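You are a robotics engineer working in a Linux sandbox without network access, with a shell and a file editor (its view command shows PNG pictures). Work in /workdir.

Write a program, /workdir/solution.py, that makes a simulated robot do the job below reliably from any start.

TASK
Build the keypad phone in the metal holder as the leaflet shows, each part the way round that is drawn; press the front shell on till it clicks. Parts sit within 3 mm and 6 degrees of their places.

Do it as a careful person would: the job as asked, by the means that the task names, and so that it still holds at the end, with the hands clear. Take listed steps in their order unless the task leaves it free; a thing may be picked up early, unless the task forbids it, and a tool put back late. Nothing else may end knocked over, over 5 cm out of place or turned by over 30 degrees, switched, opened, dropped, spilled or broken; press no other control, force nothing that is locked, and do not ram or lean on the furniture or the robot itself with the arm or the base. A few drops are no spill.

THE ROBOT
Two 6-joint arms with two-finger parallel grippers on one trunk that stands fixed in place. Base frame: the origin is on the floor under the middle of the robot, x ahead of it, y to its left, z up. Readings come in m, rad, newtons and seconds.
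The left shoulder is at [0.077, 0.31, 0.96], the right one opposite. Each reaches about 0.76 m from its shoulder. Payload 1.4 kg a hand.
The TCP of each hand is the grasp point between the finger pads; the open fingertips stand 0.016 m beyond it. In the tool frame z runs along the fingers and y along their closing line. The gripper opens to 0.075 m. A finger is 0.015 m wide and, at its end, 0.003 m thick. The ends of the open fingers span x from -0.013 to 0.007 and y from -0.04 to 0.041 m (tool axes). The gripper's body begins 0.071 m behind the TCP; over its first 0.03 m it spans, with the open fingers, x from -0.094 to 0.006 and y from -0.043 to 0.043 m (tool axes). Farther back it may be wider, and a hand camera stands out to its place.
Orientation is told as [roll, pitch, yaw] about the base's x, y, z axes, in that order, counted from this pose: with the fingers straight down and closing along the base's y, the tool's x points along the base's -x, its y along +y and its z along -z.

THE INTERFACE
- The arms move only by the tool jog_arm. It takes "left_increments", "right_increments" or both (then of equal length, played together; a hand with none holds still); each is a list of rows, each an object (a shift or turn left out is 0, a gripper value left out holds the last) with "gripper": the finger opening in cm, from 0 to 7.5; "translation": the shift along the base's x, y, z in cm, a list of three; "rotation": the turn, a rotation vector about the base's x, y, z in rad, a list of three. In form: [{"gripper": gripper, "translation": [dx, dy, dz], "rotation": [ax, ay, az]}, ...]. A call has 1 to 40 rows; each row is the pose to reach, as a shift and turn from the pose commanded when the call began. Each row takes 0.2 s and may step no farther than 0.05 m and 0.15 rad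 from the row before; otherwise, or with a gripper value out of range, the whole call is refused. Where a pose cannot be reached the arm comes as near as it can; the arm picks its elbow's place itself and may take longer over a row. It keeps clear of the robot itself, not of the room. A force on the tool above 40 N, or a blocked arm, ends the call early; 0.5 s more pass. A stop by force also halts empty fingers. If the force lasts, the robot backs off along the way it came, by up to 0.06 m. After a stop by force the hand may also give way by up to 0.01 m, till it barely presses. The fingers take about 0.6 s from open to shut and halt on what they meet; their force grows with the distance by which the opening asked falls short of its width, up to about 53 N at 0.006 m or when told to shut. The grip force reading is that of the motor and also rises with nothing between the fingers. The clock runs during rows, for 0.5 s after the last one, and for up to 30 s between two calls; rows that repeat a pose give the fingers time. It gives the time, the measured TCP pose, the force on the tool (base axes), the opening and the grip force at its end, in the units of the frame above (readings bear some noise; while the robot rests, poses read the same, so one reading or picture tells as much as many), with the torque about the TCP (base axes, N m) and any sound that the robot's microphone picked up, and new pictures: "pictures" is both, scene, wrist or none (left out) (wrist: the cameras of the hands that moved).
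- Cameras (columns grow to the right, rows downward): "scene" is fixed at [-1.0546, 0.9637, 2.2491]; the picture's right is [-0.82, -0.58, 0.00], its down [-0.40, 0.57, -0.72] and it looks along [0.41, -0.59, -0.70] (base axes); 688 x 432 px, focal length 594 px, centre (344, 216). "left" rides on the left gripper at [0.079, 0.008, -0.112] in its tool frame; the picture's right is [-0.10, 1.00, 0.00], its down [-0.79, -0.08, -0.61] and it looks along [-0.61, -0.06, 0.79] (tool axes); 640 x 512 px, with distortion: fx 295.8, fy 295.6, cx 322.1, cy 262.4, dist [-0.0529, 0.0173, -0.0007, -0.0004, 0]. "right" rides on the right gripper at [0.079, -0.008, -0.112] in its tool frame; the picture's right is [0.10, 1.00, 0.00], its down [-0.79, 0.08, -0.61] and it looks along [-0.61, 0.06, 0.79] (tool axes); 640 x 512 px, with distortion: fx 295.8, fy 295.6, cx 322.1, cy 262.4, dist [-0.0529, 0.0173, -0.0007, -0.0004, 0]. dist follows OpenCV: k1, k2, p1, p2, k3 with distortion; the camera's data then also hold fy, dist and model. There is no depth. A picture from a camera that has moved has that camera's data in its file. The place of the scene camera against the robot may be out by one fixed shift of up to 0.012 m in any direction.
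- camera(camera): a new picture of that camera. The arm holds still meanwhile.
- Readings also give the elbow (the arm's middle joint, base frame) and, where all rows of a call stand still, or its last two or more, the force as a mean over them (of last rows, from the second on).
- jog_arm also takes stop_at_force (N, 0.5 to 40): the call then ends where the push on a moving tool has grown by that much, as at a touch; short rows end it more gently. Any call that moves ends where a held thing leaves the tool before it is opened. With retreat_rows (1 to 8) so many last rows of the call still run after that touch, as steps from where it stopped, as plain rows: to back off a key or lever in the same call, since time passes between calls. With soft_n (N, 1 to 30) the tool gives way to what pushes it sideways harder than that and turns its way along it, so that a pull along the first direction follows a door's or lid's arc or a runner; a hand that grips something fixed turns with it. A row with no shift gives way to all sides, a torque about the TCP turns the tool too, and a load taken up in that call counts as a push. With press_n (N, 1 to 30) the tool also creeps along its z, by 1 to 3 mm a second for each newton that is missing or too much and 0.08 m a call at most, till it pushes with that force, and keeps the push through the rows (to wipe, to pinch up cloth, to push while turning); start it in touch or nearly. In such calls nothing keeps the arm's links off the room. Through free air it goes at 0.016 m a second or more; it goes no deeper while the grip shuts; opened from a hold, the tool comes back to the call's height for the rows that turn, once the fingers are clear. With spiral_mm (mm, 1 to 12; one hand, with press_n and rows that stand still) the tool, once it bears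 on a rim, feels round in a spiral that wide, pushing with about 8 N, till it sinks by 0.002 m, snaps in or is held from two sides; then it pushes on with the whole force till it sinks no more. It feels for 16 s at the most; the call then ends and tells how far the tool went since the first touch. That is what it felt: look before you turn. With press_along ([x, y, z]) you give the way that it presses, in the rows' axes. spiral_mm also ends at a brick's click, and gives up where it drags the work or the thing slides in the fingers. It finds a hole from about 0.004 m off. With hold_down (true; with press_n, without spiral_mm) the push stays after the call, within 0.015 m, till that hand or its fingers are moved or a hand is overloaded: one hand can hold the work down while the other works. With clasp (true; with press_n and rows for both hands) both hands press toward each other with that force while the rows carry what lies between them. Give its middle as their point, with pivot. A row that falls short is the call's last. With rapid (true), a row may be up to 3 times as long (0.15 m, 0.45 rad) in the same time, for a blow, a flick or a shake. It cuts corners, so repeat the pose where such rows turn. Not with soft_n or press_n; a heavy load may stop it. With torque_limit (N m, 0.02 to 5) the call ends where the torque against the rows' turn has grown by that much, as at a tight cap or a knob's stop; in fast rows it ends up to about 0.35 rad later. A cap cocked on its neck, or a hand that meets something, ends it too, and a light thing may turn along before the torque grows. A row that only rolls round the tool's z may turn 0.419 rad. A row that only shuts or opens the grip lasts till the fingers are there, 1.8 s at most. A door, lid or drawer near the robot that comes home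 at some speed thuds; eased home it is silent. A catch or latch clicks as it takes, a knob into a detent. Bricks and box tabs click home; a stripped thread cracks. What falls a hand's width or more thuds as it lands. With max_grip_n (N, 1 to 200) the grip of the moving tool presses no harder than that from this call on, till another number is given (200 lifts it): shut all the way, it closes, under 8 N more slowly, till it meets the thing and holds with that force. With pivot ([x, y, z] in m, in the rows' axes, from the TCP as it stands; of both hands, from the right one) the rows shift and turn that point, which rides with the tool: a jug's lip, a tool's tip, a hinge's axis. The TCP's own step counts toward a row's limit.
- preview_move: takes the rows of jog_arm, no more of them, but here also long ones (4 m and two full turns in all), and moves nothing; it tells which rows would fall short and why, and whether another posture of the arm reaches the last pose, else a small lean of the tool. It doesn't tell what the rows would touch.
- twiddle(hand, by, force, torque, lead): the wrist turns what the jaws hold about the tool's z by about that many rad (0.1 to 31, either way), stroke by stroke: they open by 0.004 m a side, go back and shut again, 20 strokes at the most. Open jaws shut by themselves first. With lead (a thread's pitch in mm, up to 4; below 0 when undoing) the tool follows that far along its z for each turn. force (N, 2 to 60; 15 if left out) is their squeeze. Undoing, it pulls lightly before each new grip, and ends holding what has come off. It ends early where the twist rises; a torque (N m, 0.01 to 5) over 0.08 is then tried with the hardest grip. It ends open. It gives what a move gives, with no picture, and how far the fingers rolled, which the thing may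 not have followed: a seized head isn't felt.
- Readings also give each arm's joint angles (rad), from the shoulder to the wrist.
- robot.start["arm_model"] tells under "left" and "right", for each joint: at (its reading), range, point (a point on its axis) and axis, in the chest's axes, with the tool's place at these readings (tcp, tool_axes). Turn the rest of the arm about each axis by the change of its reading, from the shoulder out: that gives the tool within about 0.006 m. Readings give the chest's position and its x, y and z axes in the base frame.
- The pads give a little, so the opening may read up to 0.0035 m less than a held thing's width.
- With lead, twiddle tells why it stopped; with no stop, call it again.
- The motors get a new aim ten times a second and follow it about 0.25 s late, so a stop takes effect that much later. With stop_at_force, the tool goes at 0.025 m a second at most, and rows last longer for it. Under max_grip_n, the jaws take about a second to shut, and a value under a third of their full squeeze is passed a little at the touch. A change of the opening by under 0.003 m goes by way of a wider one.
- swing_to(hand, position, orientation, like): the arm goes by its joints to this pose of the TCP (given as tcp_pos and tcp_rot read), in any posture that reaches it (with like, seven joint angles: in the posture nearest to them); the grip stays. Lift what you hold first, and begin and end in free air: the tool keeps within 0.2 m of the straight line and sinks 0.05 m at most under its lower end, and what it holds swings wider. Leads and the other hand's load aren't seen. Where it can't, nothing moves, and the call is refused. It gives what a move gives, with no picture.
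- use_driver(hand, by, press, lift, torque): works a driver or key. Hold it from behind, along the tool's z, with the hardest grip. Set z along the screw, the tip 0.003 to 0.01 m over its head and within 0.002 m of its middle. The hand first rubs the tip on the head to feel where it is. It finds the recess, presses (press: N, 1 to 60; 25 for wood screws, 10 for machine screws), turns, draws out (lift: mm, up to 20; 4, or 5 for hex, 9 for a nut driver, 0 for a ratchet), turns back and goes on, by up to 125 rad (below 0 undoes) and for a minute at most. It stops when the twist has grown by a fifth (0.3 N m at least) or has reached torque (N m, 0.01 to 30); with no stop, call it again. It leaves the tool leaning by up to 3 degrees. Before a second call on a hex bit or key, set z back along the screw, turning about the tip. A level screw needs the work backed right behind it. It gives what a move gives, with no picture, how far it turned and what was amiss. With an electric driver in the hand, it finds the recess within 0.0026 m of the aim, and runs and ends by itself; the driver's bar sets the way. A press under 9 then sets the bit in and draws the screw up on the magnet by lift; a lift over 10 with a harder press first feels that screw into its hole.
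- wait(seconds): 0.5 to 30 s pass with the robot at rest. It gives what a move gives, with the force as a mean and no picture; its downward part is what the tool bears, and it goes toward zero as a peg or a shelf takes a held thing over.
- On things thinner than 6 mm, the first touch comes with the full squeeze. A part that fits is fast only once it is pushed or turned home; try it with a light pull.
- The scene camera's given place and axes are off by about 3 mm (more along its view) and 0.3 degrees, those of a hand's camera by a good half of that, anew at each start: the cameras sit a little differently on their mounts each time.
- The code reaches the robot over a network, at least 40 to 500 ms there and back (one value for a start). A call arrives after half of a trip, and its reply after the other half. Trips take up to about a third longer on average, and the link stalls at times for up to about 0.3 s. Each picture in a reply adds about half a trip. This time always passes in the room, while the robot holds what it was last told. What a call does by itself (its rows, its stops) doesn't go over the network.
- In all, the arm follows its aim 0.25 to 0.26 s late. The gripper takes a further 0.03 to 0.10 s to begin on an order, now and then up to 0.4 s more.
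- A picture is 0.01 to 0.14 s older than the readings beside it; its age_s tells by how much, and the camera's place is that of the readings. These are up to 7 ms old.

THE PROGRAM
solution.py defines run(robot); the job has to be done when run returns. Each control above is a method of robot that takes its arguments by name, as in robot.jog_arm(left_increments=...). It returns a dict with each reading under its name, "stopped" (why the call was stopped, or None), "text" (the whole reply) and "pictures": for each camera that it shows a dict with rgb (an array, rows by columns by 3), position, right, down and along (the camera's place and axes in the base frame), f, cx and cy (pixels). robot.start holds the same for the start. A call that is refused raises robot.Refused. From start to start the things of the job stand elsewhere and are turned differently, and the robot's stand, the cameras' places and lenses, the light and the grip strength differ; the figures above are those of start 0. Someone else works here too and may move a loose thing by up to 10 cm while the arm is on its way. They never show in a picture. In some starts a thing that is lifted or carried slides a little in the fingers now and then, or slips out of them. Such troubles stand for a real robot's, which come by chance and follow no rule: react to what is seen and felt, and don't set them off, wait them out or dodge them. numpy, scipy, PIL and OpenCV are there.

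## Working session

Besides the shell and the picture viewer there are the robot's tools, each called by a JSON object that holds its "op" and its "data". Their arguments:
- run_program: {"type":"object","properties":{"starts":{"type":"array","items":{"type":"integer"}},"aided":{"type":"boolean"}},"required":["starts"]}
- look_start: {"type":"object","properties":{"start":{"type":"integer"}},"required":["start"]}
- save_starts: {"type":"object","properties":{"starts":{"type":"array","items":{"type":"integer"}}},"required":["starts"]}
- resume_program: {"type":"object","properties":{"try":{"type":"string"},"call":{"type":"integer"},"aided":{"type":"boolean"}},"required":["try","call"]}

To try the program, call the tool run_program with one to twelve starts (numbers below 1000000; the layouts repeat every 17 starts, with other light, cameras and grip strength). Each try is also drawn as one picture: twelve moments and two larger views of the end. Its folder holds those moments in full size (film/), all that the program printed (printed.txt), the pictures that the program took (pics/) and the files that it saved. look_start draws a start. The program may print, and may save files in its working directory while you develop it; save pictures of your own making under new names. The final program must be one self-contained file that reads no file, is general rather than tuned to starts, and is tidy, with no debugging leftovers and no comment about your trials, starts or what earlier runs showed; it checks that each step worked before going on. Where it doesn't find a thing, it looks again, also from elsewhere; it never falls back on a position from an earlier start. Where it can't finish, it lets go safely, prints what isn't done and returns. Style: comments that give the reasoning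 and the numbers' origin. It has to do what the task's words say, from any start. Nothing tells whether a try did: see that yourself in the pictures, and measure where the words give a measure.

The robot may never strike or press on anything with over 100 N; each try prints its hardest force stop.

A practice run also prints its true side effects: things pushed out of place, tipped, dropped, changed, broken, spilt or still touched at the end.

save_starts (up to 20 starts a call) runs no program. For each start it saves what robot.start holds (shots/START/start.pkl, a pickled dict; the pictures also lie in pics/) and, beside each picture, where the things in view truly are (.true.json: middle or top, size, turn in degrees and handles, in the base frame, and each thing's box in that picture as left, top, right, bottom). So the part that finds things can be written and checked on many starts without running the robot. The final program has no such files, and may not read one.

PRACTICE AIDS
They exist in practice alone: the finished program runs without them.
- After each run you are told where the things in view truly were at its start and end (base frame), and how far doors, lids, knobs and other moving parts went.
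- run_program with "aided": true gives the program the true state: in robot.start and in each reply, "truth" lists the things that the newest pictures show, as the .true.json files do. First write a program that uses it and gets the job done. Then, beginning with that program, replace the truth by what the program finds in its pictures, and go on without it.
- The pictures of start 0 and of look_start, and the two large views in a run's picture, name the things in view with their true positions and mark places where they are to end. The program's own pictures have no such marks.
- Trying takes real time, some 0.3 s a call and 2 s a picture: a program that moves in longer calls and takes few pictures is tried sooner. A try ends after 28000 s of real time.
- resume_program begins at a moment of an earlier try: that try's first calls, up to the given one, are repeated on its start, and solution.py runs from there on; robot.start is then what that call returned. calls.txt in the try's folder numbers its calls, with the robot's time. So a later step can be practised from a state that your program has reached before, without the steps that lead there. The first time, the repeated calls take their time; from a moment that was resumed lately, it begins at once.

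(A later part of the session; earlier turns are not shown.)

View /workdir/runs/049_start235/film.png

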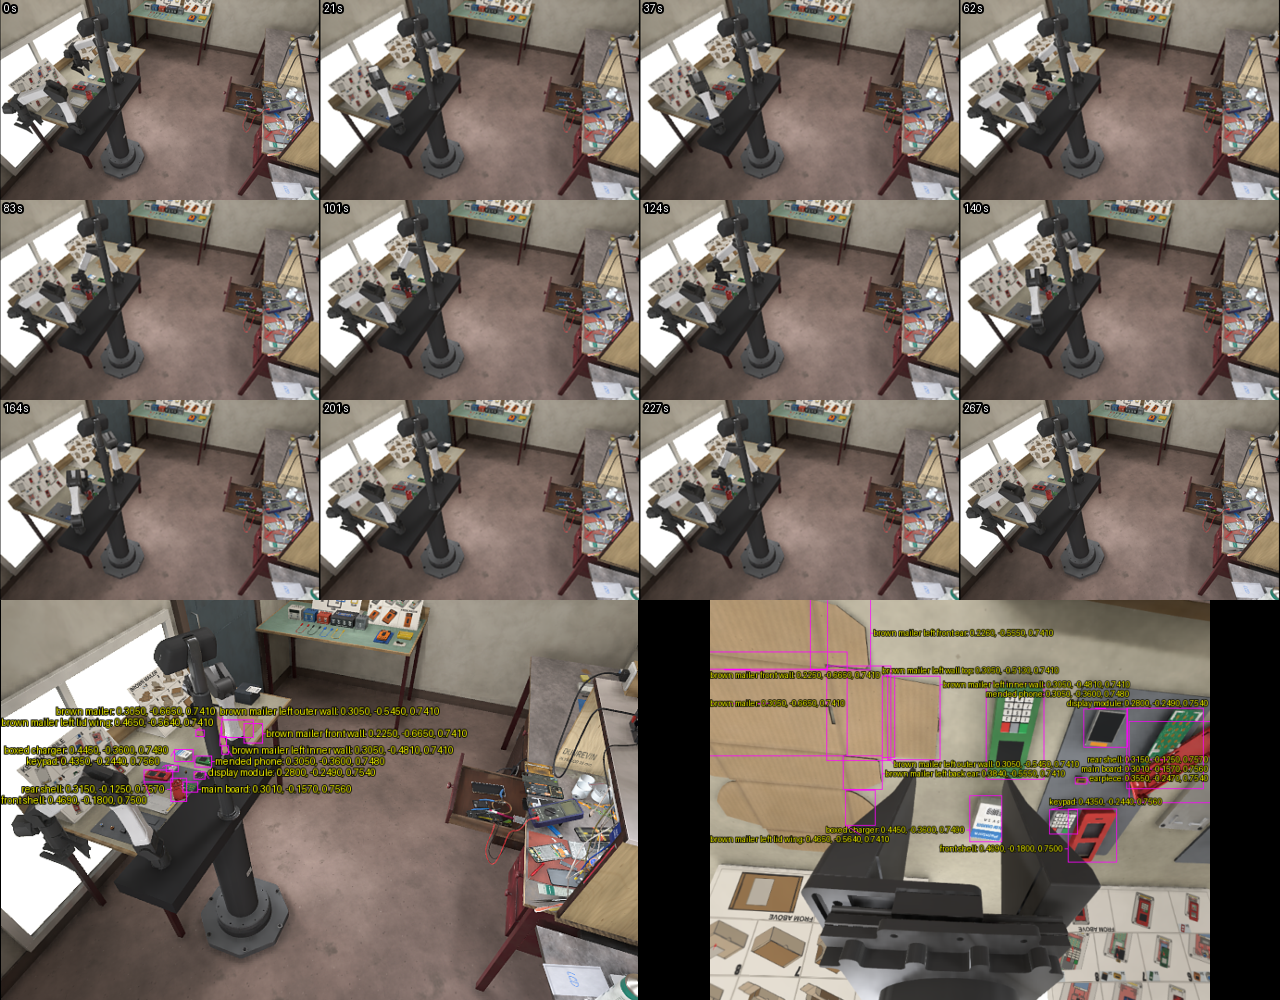

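```bash
cd /workdir && cat runs/049_start235/notes.txt | cut -c1-200 | grep -v "^\[[0-9]* [0-9]*s .\] go" | tail -50; ls runs/049_start235/pics | tr '\n' ' '
```

```text
[3 12s l] found motor [497.84 186.95 752.09] 51.4 0.6 {'outline': np.float64(0.7916666666666666), 'mark': np.float64(1.0)} | holder:0.97/4 rear s:0.89/0 keypad:0.77/1 torch:0.88/0 motor:0.89/0
[3 12s l] found rear camera [442.55 186.42 752.07] 0.3 0.7 {'outline': np.float64(1.0), 'mark': np.float64(1.0)} | holder:0.97/4 rear s:0.89/0 keypad:0.77/1 torch:0.88/0 motor:0.89/0 rear c:1.00/0
[3 12s l] found earpiece [ 351.58 -235.87  751.5 ] 89.5 0.4 {'outline': np.float64(0.7555555555555555), 'mark': np.float64(1.0)} | holder:0.97/4 rear s:0.89/0 keypad:0.77/1 torch:0.88/0 motor:0.89/0 r
[3 12s l] found left mat [397.74 140.8  740.  ] -89.6 ['torch', 'motor', 'rear camera'] | holder:0.97/4 rear s:0.89/0 keypad:0.77/1 torch:0.88/0 motor:0.89/0 rear c:1.00/0 earpie:0.83/1
[5 25s l] found main board [ 298.17 -142.52  752.89] -89.7 3.0 {'outline': np.float64(0.9215686274509803), 'dots': np.float64(1.0)} | holder:0.99/4 rear s:0.88/6 main b:0.97/3 left m:1.00/0 torch:0.84
[5 25s l] found display [ 278.99 -236.81  753.42] 90.4 1.0 {'outline': np.float64(0.6545454545454545), 'screen': np.float64(0.8333333333333334), 'flex': np.float64(0.5769230769230769)} | holder:0.99/4
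[5 25s l] found loudspeaker [390.45 183.21 751.87] -0.1 1.5 {'outline': np.float64(0.8850574712643678), 'mark': np.float64(1.0)} | holder:0.99/4 rear s:0.88/6 main b:0.97/3 left m:1.00/0 displa:0.72/0
[5 25s l] found right mat [ 379.27 -192.88  740.  ] -90.0 ['main board', 'earpiece', 'display', 'keypad'] | holder:0.99/4 rear s:0.88/6 main b:0.97/3 left m:1.00/0 displa:0.72/0 loudsp:0.92/1 torch:0.
[7 34s l] found battery [306.19 179.71 754.97] 91.4 1.4 {'outline': np.float64(0.8414634146341463), 'strip': np.float64(0.9230769230769231)} | holder:0.98/6 rear s:0.66/2 main b:0.91/1 left m:0.98/0 r
[12 56s r] found front shell [ 471.72 -175.13  743.76] 96.7 0.6 {'outline': np.float64(0.9945652173913043), 'screen window': np.float64(0.96875), 'key window': np.float64(0.9487179487179487)} | holder
CP rear shell call 16
[18 67s r] PLAN rear shell right lean 10 tip 1.4 width 52.0 gaps (2.5, 4.5) to holder 0 yaw -48 cost 2.1 | holder:0.95/6 front :0.98/1 rear s:0.85/1 main b:0.79/0 left m:1.00/0 right :0.97/0 keypad:0.
[21 83s r] hover [0.19 1.08 5.94] | holder:0.97/1 front :0.81/0 rear s:0.87/1 main b:0.91/0 right :1.00/0 keypad:1.00/0 displa:0.75/0
[22 87s r] down [0.07 1.51 0.44] | holder:0.95/1 front :0.85/0 rear s:0.56/16 main b:0.90/0 right :1.00/0 displa:0.76/0
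[23 91s r] down [0.52 0.52 0.2 ] | holder:0.97/1 front :0.90/1 rear s:0.59/13 main b:0.93/0 right :1.00/0 displa:0.75/0
[25 94s r] crept [0.61 0.42 0.63] | holder:0.97/1 front :0.90/1 rear s:0.59/13 main b:0.93/0 right :1.00/0 displa:0.75/0
[25 94s r] shut 51.3 52.0 15.1 | holder:0.97/1 front :0.90/1 rear s:0.59/13 main b:0.93/0 right :1.00/0 displa:0.75/0
Trying again: the main board has come up with the rear shell.
[27 105s r] at [ 1.18 -0.01 14.26] 1.19 [0.18 0.22 0.31] [-0.3, -0.4, -0.7] | holder:0.95/0 front :0.79/0 rear s:0.82/3 right :0.97/0 keypad:1.00/0 displa:0.74/0
[28 108s r] at [0.3  1.19 2.88] 1.36 [0.17 0.2  0.28] [0.9, -0.2, 0.7] | holder:0.95/1 front :0.94/0 rear s:0.84/1 right :1.00/0 displa:0.73/0
[29 112s r] TOUCH [1.82 2.95 3.11 1.98] [-1.3, -0.9, 4.7] | holder:0.96/1 front :0.91/0 rear s:0.84/2 right :1.00/0 displa:0.74/0
[29 112s r] at [-0.53  1.32  0.83] 1.5 [0.17 0.18 0.13] [-1.3, -0.9, 4.7] | holder:0.96/1 front :0.91/0 rear s:0.84/2 right :1.00/0 displa:0.74/0
[34 124s r] found main board [ 297.7  -149.64  751.99] -88.5 0.5 {'outline': np.float64(0.9259259259259259), 'dots': np.float64(0.9537037037037037)} | holder:0.97/0 front :0.97/0 rear s:0.90/0 main b:
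[37 132s r] PLAN rear shell left lean 15 tip 1.4 width 52.0 gaps (4.5, 4.5) to holder 0 yaw -48 cost 1.8 | holder:0.97/0 front :0.97/0 rear s:0.90/0 main b:0.94/0 left m:1.00/0 right :0.98/0 keypad:0.
[40 148s l] hover [0.37 0.58 8.55] | holder:0.73/2 front :0.69/0 rear s:0.76/1 main b:0.94/1 right :1.00/0 keypad:0.47/1 displa:0.79/1 earpie:0.74/2
[41 152s l] down [0.16 0.31 0.76] | holder:0.64/1 front :0.66/0 rear s:0.77/1 main b:0.92/0 right :1.00/0 displa:0.80/0 earpie:0.81/1
[42 156s l] down [0.56 0.66 1.21] | holder:0.64/0 front :0.67/0 rear s:0.67/1 main b:0.93/3 right :1.00/1 keypad:0.51/0 displa:0.79/0 earpie:0.63/0
[43 160s l] down [0.68 0.83 0.97] | holder:0.67/1 front :0.67/0 rear s:0.73/1 main b:0.95/0 right :1.00/1 displa:0.78/0 earpie:0.63/1
[44 164s l] down [1.08 0.71 0.12] | holder:0.66/1 front :0.68/0 rear s:0.72/0 main b:0.92/0 right :1.00/0 displa:0.79/0 earpie:0.67/1
[46 168s l] crept [0.34 0.35 1.08] | holder:0.66/1 front :0.68/0 rear s:0.72/0 main b:0.92/0 right :1.00/0 displa:0.79/0 earpie:0.67/1
[46 168s l] shut 51.0 52.0 12.4 | holder:0.66/1 front :0.68/0 rear s:0.72/0 main b:0.92/0 right :1.00/0 displa:0.79/0 earpie:0.67/1
Trying again: the main board has come up with the rear shell.
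[48 179s l] at [-0.99  0.35 15.29] 1.21 [0.16 0.24 0.3 ] [-0.6, 0.1, -0.3] | holder:0.70/1 front :0.68/1 rear s:0.73/1 right :1.00/1 keypad:0.54/1 displa:0.77/0
[49 183s l] at [-0.78 -1.26  2.05] 1.58 [0.15 0.22 0.27] [-0.8, 3.1, -0.5] | holder:0.63/2 front :0.74/0 rear s:0.75/0 right :0.98/2 keypad:0.47/1 displa:0.75/0
[50 186s l] TOUCH [ 0.01  0.59  0.4  -0.17] [-0.4, 1.5, 2.4] | holder:0.62/0 front :0.78/0 rear s:0.72/0 right :1.00/0 keypad:0.46/1 displa:0.76/0
[50 186s l] at [-0.03  0.77  0.2 ] 0.82 [0.15 0.18 0.13] [-0.4, 1.5, 2.4] | holder:0.62/0 front :0.78/0 rear s:0.72/0 right :1.00/0 keypad:0.46/1 displa:0.76/0
[56 207s r] found main board [ 299.5  -151.71  752.69] -88.7 1.2 {'outline': np.float64(0.9259259259259259), 'dots': np.float64(0.9351851851851852)} | holder:0.97/1 front :0.96/0 rear s:0.90/1 main b:
[58 207s r] PLAN rear shell right lean 10 tip 6 width 50 gaps (4.5, 4.5) to holder 0 yaw -48 cost 2.5 | holder:0.97/1 front :0.96/0 rear s:0.90/1 main b:0.93/0 left m:1.00/0 right :0.96/1 keypad:0.81/
[61 223s r] hover [0.14 1.56 5.47] | holder:0.63/0 front :0.92/0 rear s:0.78/1 main b:0.90/0 right :1.00/1 keypad:0.74/0 displa:0.88/0
[62 227s r] down [0.06 1.06 0.18] | holder:0.78/1 front :0.94/0 rear s:0.77/1 main b:0.89/0 right :1.00/1 keypad:0.66/1 displa:0.86/0
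[63 231s r] down [0.51 0.51 0.21] | holder:0.64/0 front :0.91/0 rear s:0.80/0 main b:0.92/0 right :1.00/1 keypad:0.70/1 displa:0.86/0
[65 235s r] crept [0.73 0.13 0.52] | holder:0.64/0 front :0.91/0 rear s:0.80/0 main b:0.92/0 right :1.00/1 keypad:0.70/1 displa:0.86/0
[65 235s r] shut 47.3 50 12.7 | holder:0.64/0 front :0.91/0 rear s:0.80/0 main b:0.92/0 right :1.00/1 keypad:0.70/1 displa:0.86/0
[66 242s r] slid [-0.46 -2.73 21.29 -0.36 -0.02 -0.01] 0 | holder:0.89/0 front :0.90/1 rear s:0.69/18 right :0.82/0 keypad:0.75/0 displa:0.94/1
Trying again: the main board has come up with the rear shell.
[67 247s r] at [-0.19  2.06 13.36] 2.16 [0.25 0.29 0.24] [1.3, 0.2, 0.0] | holder:0.75/0 rear s:0.70/5 right :1.00/0 keypad:0.58/0 displa:0.80/1 earpie:0.86/2
[68 251s r] at [0.19 0.55 2.07] 0.63 [0.35 0.36 0.31] [0.2, -0.1, 0.5] | rear s:0.67/3 right :1.00/0 keypad:0.52/0 displa:0.76/0
[69 254s r] TOUCH [0.55 1.16 0.78 0.17] [-1.0, -1.1, 4.3] | rear s:0.68/1 right :0.96/0 keypad:0.54/0 displa:0.77/1
[69 254s r] at [0.29 0.65 0.32] 0.89 [0.42 0.38 0.14] [-1.0, -1.1, 4.3] | rear s:0.68/1 right :0.96/0 keypad:0.54/0 displa:0.77/1
Giving up: the rear shell is jammed in the main board, and is left rather than forced. Not done: fitting the rear shell, fitting the battery, fitting the torch, fitting the loudspeaker, fitting the mo
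000_left.json 000_left.png 000_right.json 000_right.png 000_scene.json 000_scene.png 004_left.json 004_left.png 008_left.json 008_left.png 011_left.json 011_left.png 014_left.json 014_left.png 018_right.json 018_right.png 021_right.json 021_right.png 024_right.json 024_right.png 028_right.json 028_right.png 030_right.json 030_right.png 031_right.json 031_right.png 033_right.json 033_right.png 034_right.json 034_right.png 038_right.json 038_right.png 040_right.json 040_right.png 041_right.json 041_right.png 043_right.json 043_right.png 047_right.json 047_right.png 049_right.json 049_right.png 055_left.json 055_left.png 057_left.json 057_left.png 058_left.json 058_left.png 060_left.json 060_left.png 061_left.json 061_left.png 063_left.json 063_left.png 064_left.json 064_left.png 068_left.json 068_left.png 070_left.json 070_left.png 071_left.json 071_left.png 072_left.json 072_left.png 076_left.json 076_left.png 080_right.json 080_right.png 083_right.json 083_right.png 085_right.json 085_right.png 086_right.json 086_right.png 087_right.json 087_right.png 089_right.json 089_right.png 092_right.json 092_right.png 094_right.json 094_right.png 095_right.json 095_right.png 096_right.json 096_right.png 100_right.json 100_right.png 
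```

```bash
cd /workdir && cat src/b_shapes.py
```

```text
# --------------------------------------------------------------------------
# The things. Sizes were measured in close pictures from many sides. Each has
# its origin in the middle of its underside, with y toward the phone's top.
# --------------------------------------------------------------------------

TABLE = 740.0            # heights in the base frame: the bench,
MAT = TABLE + 4          # the grey mats on it,
PLATE = TABLE + 10       # the holder's plate
STAND = MAT + 8          # and the narrow stands that the parts lie on

# An edge is known by the mix of log(R, G, B) that is greater on its inner side.
# Logarithms make this independent of brightness and colour cast.
CUES = {
    'red': (1, -1, 0), 'green': (-1, 1, 0), 'blue': (-1, 0, 1), 'yellow': (.5, .5, -1),
    'light': (.33, .33, .33), 'dark': (-.33, -.33, -.33), 'metal': (-1, -.5, 1.5),
    'mat': (-1, -.6, .8), 'navy': (-1, -.4, .7), 'lit red': (2, 0, 0), 'shaded red': (-2, 0, 0),
}
# Where a side wall faces the camera its foot is the edge that shows; where it
# faces away, its top. Printed marks show from everywhere.
MARK, TOP, FOOT = range(3)


class Shape:
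    """Points along a thing's edges, and the solids that it fills."""

    def __init__(self, width, length, height, turns=1, pitch=2.0, tint=None):
        self.size = np.array([width, length, height])
        self.is_small = tint is not None
        self.tint = tint         # of a small part's top around its mark: log(R / G) and log(G / B)
        self.turns = turns       # how many ways round it looks the same
        self.pitch = pitch
        self.rows, self.groups, self.solids, self.screens = [], [], [], []

    def line(self, start, end, outward, cue, kind, group):
        start, way = np.array(start, float), np.subtract(end, start)
        length = norm(way)
        if group not in self.groups:
            self.groups.append(group)
        count = max(1, round((length - 1) / self.pitch))
        inset = min(0.7, length / 2)         # corners are blurred
        for along in inset + (length - 2 * inset) * (np.arange(count) + 0.5) / count:
            self.rows.append(np.r_[start + way * along / length, way / length, outward,
                                   CUES[cue], kind, self.groups.index(group)])

    def ring(self, outline, z, cue, kind, group, hole=False, skip=None):
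        for k, (a, b) in enumerate(zip(outline, np.roll(outline, -1, 0))):
            if k != skip:
                outward = np.array([b[1] - a[1], a[0] - b[0], 0]) / norm(b - a)
                self.line((*a, z), (*b, z), -outward if hole else outward, cue, kind, group)

    def block(self, outline, bottom, top, cue, foot=True):
        self.ring(outline, top, cue, TOP, 'outline')
        if foot:
            self.ring(outline, bottom, cue, FOOT, 'outline')
        self.solids.append(prism(outline, bottom, top))

    def finish(self):
        rows = np.array(self.rows)
        self.points, self.tangents, self.outward, self.cues = np.split(rows[:, :12], 4, axis=1)
        self.kind, self.group = rows[:, 12:].T.astype(int)
        self.corners = np.c_[rectangle(0, 0, *self.size[:2]), np.zeros(4)]
        return self

    def facing(self, eye):
        """Which edge points the thing itself lets an eye see."""
        rays = eye - self.points
        front = (rays * self.outward).sum(1) > 0
        shown = (self.kind == MARK) | (front == (self.kind == FOOT))
        steep = rays[:, 2] > 0.2 * norm(rays, axis=1)
        return shown & steep & ~hidden(self.screens, eye, self.points, -0.25)


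QUADRANTS = list(itertools.product((-1, 1), repeat=2))


def holder_shape():
    shape = Shape(86, 158, 4)        # its origin lies in the top of the plate
    shape.block(rectangle(0, 0, 85.9, 158.1, 5), -10, 0, 'metal', foot=False)
    shape.ring(rectangle(0, -73.15, 52, 6), 0, 'yellow', MARK, 'strip')
    for sx, sy in QUADRANTS:
        shape.ring(circle(sx * 37.05, sy * 73.1, 3.5, 12), 0.3, 'dark', MARK, 'screws')
        shape.solids.append(prism(rectangle(sx * 28, sy * 56, 3, 14), 0, 4))
        shape.solids.append(prism(rectangle(sx * 18, sy * 63, 19, 3), 0, 4))
    return shape.finish()


def mat_shape(length, stands):
    """A mat with its stands (x, y, width, length); its y points away from the robot."""
    shape = Shape(170, length, 4, turns=2, pitch=6.0)
    for s in (-1, 1):
        x, y = s * 85, s * length / 2
        shape.line((x, 6 - length / 2, 3.75), (x, length / 2 - 6, 3.75), (s, 0, 0), 'mat', TOP, 'sides')
        shape.line((-79, y, 3.75), (79, y, 3.75), (0, s, 0), 'mat', TOP, 'ends')
    shape.solids = [prism(rectangle(0, 0, 170, length), 0, 3.75)]
    shape.solids += [prism(rectangle(*stand), 3.75, STAND - TABLE) for stand in stands]
    return shape.finish()


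def rear_shape():
    shape = Shape(52, 122, 3.5)      # height of the rim; the corner posts stand higher
    for s in (-1, 1):
        for z, kind, side, end in ((3.5, TOP, 46, 13), (0, FOOT, 56, 21)):
            shape.line((s * 26.15, -side, z), (s * 26.15, side, z), (s, 0, 0), 'red', kind, 'outline')
            shape.line((-end, s * 61.1, z), (end, s * 61.1, z), (0, s, 0), 'red', kind, 'outline')
        shape.line((s * 22.6, -46, 3.5), (s * 22.6, 46, 3.5), (-s, 0, 0), 'lit red', MARK, 'rim')
        shape.line((-13, s * 57.75, 3.5), (13, s * 57.75, 3.5), (0, -s, 0), 'lit red', MARK, 'rim')
    for pocket in ((0, 14.1, 24.6, 13.6), (-9.5, 32.1, 12.6, 12.6), (9.5, 32.1, 12.6, 12.6),
                   (0, 48.15, 16.6, 8.6)):
        shape.ring(rectangle(*pocket), 1.2, 'shaded red', FOOT, 'pockets', hole=True)
    shape.screens = [prism(rectangle(sx * 20, sy * 54, 10, 13), 3.5, 12) for sx, sy in QUADRANTS]
    shape.solids = shape.screens + [prism(rectangle(0, 0, 52, 122), 0, 3.7)]
    return shape.finish()


def front_shape():
    shape = Shape(52, 122, 12.8)
    shape.block(rectangle(0, 0, 51.9, 121.9, 4), 0, 12.8, 'red')
    shape.ring(rectangle(0, 22.15, 31.9, 34.8), 12.8, 'red', TOP, 'screen window', hole=True)
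    shape.ring(rectangle(0, -29.1, 34.3, 44.2), 12.8, 'red', TOP, 'key window', hole=True)
    shape.ring(rectangle(0, 49.45, 12.1, 1.9), 12.8, 'red', MARK, 'outline', hole=True)     # the slot
    return shape.finish()


def board_shape():
    shape = Shape(40.7, 110.6, 1.25)
    for z, kind in ((1.25, TOP), (0, FOOT)):     # the stretches that are free of guides
        for s in (-1, 1):
            for a, b in ((-42, -17), (8, 31)):
                shape.line((s * 20.35, a, z), (s * 20.35, b, z), (s, 0, 0), 'green', kind, 'outline')
            shape.line((s * 11, 55.3, z), (s * 19, 55.3, z), (0, 1, 0), 'green', kind, 'outline')
        shape.line((-7, -55.3, z), (7, -55.3, z), (0, -1, 0), 'green', kind, 'outline')
    shape.ring(rectangle(0, 21.1, 26.2, 30.25), 1.25, 'green', MARK, 'outline', hole=True)     # the shield
    for column, row in itertools.product((-1, 0, 1), range(6)):
        shape.ring(circle(10.9 * column, -9.36 - 7.51 * row, 2.2, 6), 1.25, 'red', MARK, 'dots')
    shape.solids = [prism(rectangle(0, 0, 40.7, 110.6), 0, 1.25),
                    prism(rectangle(0, 49.5, 16, 9), 1.25, 2.8)]
    return shape.finish()


def battery_shape():
    shape = Shape(36, 52, 6.7)
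    shape.ring(rectangle(0, -2.7, 36.15, 47), 6.7, 'blue', TOP, 'outline', skip=1)
    shape.ring(rectangle(0, 0, 36.15, 52.4), 0, 'blue', FOOT, 'outline')
    shape.line((-18, 20.8, 6.7), (18, 20.8, 6.7), (0, 1, 0), 'blue', MARK, 'strip')
    shape.ring(rectangle(0, 23.5, 36.15, 5.4), 6.7, 'light', MARK, 'strip', skip=3)
    for x in (4.03, 9.06, 14.09):
        shape.ring(rectangle(x, 23.6, 3.2, 3.5), 6.7, 'yellow', MARK, 'strip')
    shape.solids = [prism(rectangle(0, 0, 36, 52), 0, 6.7)]
    return shape.finish()


def display_shape():
    shape = Shape(34.7, 43, 4.5)
    shape.block(rectangle(0, 0, 34.7, 43), 0, 4.5, 'light', foot=False)
    shape.ring(rectangle(0, 2.45, 32, 35.5), 4.5, 'dark', MARK, 'screen')
    shape.ring(rectangle(0, -19.13, 22.1, 4.75), 4.5, 'yellow', MARK, 'flex')
    return shape.finish()


def keypad_shape():
    shape = Shape(36, 46, 4.2)       # height of the base; the keys stand on it
    shape.block(rectangle(0, 0, 36.05, 46.15, 2), 0, 4.2, 'light')
    for column, row in itertools.product((-1, 0, 1), range(4)):
        shape.ring(rectangle(10.93 * column, 7.52 * row - 18, 9.95, 6.4), 7.2, 'light', TOP, 'keys')
    shape.ring(rectangle(-10.55, 14.25, 10.85, 12.7), 7.2, 'green', MARK, 'green key')
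    shape.ring(rectangle(10.55, 14.25, 10.85, 12.7), 7.2, 'red', MARK, 'red key')
    shape.screens = [prism(rectangle(0, -0.45, 31.8, 41.5), 4.2, 7.2)]
    shape.solids += shape.screens
    return shape.finish()


def small_shape(size, radius, turns, tint, cue, marks, mark_cue):
    """Its edges are rounded, so its outline lies 0.2 mm within its size."""
    shape = Shape(*size, turns=turns, pitch=1.2, tint=tint)
    outline = rectangle(0, 0, size[0] - 0.4, size[1] - 0.4, radius)
    shape.ring(outline, size[2] - 0.2, cue, MARK, 'outline')     # it shows against a wall too
    shape.ring(outline, 0.2, cue, FOOT, 'outline')
    shape.solids = [prism(outline, 0.2, size[2] - 0.2)]
    for outline in marks:
        shape.ring(outline, size[2] + 0.1, mark_cue, MARK, 'mark')
    return shape.finish()


def speaker_shape():
    return small_shape((24, 13, 6.8), 2.5, 2, (0.05, 0.05), 'dark', [rectangle(0, 0, 18.7, 8.3, 4)], 'light')


def torch_shape():
    lamps = [rectangle(x, 0, 4.95, 4.95) for x in (-4, 4)]
    return small_shape((16.2, 8.3, 6.7), 0, 2, (0.1, 0.15), 'light', lamps, 'yellow')


def lens_shape():
    return small_shape((12, 12, 6.8), 0, 4, (0.4, 0.5), 'yellow', [rectangle(0, 0, 7.05, 7.05)], 'dark')


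def motor_shape():
    shape = Shape(12, 12, 6.8, turns=4, tint=(0.05, 0.05))       # its side is a mirror and shows no edge
    shape.ring(circle(0, 0, 5.7, 24), 6.6, 'light', MARK, 'outline')
    shape.ring(circle(0, 0, 3.5, 20), 6.9, 'navy', MARK, 'mark')
    shape.solids = [prism(circle(0, 0, 6, 12), 0, 6.8)]
    return shape.finish()


def earpiece_shape():
    return small_shape((14, 7, 4.8), 0, 2, (0.2, 0.6), 'yellow', [rectangle(0, 0, 9, 3.05)], 'dark')


# A finger is a blade. Its edge on the camera's side runs along the tool's z to
# this corner; its flat end is 13 mm wide and 2.7 mm thick, and from there it
# widens by 0.7 and thickens by 0.16 mm for each mm (fitted to its silhouette).
# It touches a floor 1.3 mm sooner than the silhouette says.
FINGERTIP = np.array([7.0, 0.0, 17.3])
FINGER_POINTS = np.array([(x, y, FINGERTIP[2] - back) for back in (0, 2, 4, 7, 11, 16, 24, 34)
                          for x in np.linspace(7, -6 - 0.7 * back, 8)
                          for y in (0, 2.7 + 0.16 * back)])


def fingers_shape(opening):
    shape = Shape(13, opening, 0, pitch=1.5)
    tip, back = (7, 0, 16), (7, 2.68, 16)
    bend, root, heel = (7.6, 7.12, -11.66), (8.13, 12.05, -25), (-6, 0, 16)
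    for s in (-1, 1):
        for a, b, outward in ((tip, back, (0, 0, 1)), (back, bend, (0, s, 0)),
                              (bend, root, (0, s, 0)), (tip, heel, (0, -s, 0))):
            ends = [(x, s * (opening / 2 + y), z) for x, y, z in (a, b)]
            shape.line(*ends, outward, 'dark', MARK, 'outline')
    return shape.finish()


# The beam that carries the arms hides what lies close to it from the hand's camera.
# Its front edge was triangulated from pictures that show it.
BEAM = [prism(rectangle(80, 0, 160, 760), TABLE, 858)]


def gripper_solids(opening):
    """What the fingers and their body hide from the hand's camera."""
    blade = [(7, 0, 16), (-6, 0, 16), (7, 3, 16), (-6, 3, 16)]
    blade += [(x, y, -71) for x in (9, -72) for y in (0, 27)]
    solids = [convex([(x, s * (opening / 2 + y), z) for x, y, z in blade]) for s in (-1, 1)]
    return solids + [convex(list(itertools.product((8, -100), (-62, 62), (-62, -110))))]
```

```bash
cd /workdir && ls -lat dev | head -60; for f in dev/x_*.py; do echo "== $f $(wc -l < $f)"; done; ls runs | sed 's/_start/ /' | awk '{a[$1]=a[$1]" "$2} END{for(k in a) print k, a[k]}' | sort
```

```text
total 319700
-rw-r--r-- 1 agent agent     99011 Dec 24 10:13 main.py
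-rw-r--r-- 1 agent agent    105616 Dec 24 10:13 dbg.py
-rw-r--r-- 1 agent agent      1163 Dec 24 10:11 x_peel2.py
drwxr-xr-x 2 agent agent      4096 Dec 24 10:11 .
-rw-r--r-- 1 agent agent       148 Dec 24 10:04 x_only.py
-rw-r--r-- 1 agent agent      5070 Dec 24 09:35 x_e.py
-rw-r--r-- 1 agent agent      2733 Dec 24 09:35 x_two.py
-rw-r--r-- 1 agent agent      1577 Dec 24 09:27 t_bar.py
-rw-r--r-- 1 agent agent      1097 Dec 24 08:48 t_survey.py
-rw-r--r-- 1 agent agent      3494 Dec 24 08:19 addon.py
-rw-r--r-- 1 agent agent      2232 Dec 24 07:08 x_e3.py
-rw-r--r-- 1 agent agent      2375 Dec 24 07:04 x_e4.py
-rw-r--r-- 1 agent agent      1531 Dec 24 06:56 x_e2.py
-rw-r--r-- 1 agent agent      2337 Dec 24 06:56 x_lib.py
-rw-r--r-- 1 agent agent       776 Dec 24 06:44 x_e1.py
-rw-r--r-- 1 agent agent     41786 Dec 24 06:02 layouts.json
-rw-r--r-- 1 agent agent      1145 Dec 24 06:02 x_plan.py
-rw-r--r-- 1 agent agent      2214 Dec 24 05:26 t_plan.py
-rw-r--r-- 1 agent agent      4900 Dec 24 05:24 e1.py
-rw-r--r-- 1 agent agent       928 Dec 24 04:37 t1.py
-rw-r--r-- 1 agent agent       725 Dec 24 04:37 old.py
-rw-r--r-- 1 agent agent       732 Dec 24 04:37 t_tip.py
-rw-r--r-- 1 agent agent       247 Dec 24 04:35 prof.py
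-rw-r--r-- 1 agent agent      1091 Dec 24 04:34 t_creep.py
-rw-r--r-- 1 agent agent      1039 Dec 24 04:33 t_land.py
-rw-r--r-- 1 agent agent      1293 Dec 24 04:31 jt.py
-rw-r--r-- 1 agent agent       803 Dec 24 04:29 calls.py
-rw-r--r-- 1 agent agent       467 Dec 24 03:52 t_track.py
-rw-r--r-- 1 agent agent       970 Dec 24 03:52 t_view.py
-rw-r--r-- 1 agent agent      3222 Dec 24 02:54 t_seek2.py
-rw-r--r-- 1 agent agent       559 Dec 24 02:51 seekall.sh
-rw-r--r-- 1 agent agent      1101 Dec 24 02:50 t_tint.py
-rw-r--r-- 1 agent agent      3221 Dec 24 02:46 t_seek.py
-rw-r--r-- 1 agent agent      1306 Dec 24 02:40 t_cue.py
-rw-r--r-- 1 agent agent      3574 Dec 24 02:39 t_small.py
-rw-r--r-- 1 agent agent      2264 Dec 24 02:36 t_held.py
-rw-r--r-- 1 agent agent      1487 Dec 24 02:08 t_rel.py
-rw-r--r-- 1 agent agent       616 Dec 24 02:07 pics.py
-rwxr-xr-x 1 agent agent       642 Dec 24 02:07 mk.sh
-rw-r--r-- 1 agent agent      1255 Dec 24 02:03 x_peel.py
-rw-r--r-- 1 agent agent       107 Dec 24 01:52 x_upto.py
-rw-r--r-- 1 agent agent       934 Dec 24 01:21 t_crop.py
-rw-r--r-- 1 agent agent      3581 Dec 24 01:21 replay.py
-rw-r--r-- 1 agent agent       182 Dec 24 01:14 x_stop.py
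-rw-r--r-- 1 agent agent      1783 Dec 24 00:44 t_var.py
-rw-r--r-- 1 agent agent      1651 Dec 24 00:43 t_seat.py
-rw-r--r-- 1 agent agent       211 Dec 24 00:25 x_pull.py
-rw-r--r-- 1 agent agent      3377 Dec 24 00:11 t_model.py
-rw-r--r-- 1 agent agent       719 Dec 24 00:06 t_col.py
-rw-r--r-- 1 agent agent       738 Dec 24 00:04 t_z.py
-rw-r--r-- 1 agent agent       605 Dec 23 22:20 t_len.py
-rw-r--r-- 1 agent agent       591 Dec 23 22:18 an14.py
-rw-r--r-- 1 agent agent      1845 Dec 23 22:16 ov.py
-rwxr-xr-x 1 agent agent       307 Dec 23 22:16 nt.sh
-rw-r--r-- 1 agent agent       361 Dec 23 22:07 an13c.py
-rw-r--r-- 1 agent agent       348 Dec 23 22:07 an13b.py
-rw-r--r-- 1 agent agent       502 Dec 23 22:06 an13.py
-rw-r--r-- 1 agent agent       581 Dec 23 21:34 t_hold.py
-rw-r--r-- 1 agent agent       481 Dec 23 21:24 an12.py
== dev/x_e.py 83
== dev/x_e1.py 17
== dev/x_e2.py 27
== dev/x_e3.py 39
== dev/x_e4.py 41
== dev/x_glide.py 23
== dev/x_hyst.py 21
== dev/x_lib.py 41
== dev/x_only.py 6
== dev/x_peel.py 25
== dev/x_peel2.py 18
== dev/x_plan.py 27
== dev/x_pull.py 7
== dev/x_stop.py 8
== dev/x_two.py 42
== dev/x_upto.py 5
002  1
003  13
004  13
005  15
006  15
007  15
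008  0 16 4 8
009  1
010  12 9
011  12 9
012  15 22
013  26 29
014  17 46
015  19 63
016  19
017  19
018  18 20 21 23
019  14
020  14 16 20
021  16 20
022  20
023  18 21 23 24
024  35 38 40 41
025  51 52 56 58
026  68 69 77 81
027  76 78 94 98
028  98
029  115 87 89 91
030  20
031  20
032  20
033  20
034  20
035  20
036  20
037  31 90 92 97
038  33 37 48 96
039  100 102 103 110 111 112
040  104 106 108 119 120 132
041  3
042  37
043  37
044  37
045  205 211 212 213 214 215 217 218
046  218
047  33
048  33
049  204 206 207 208 220 235
```

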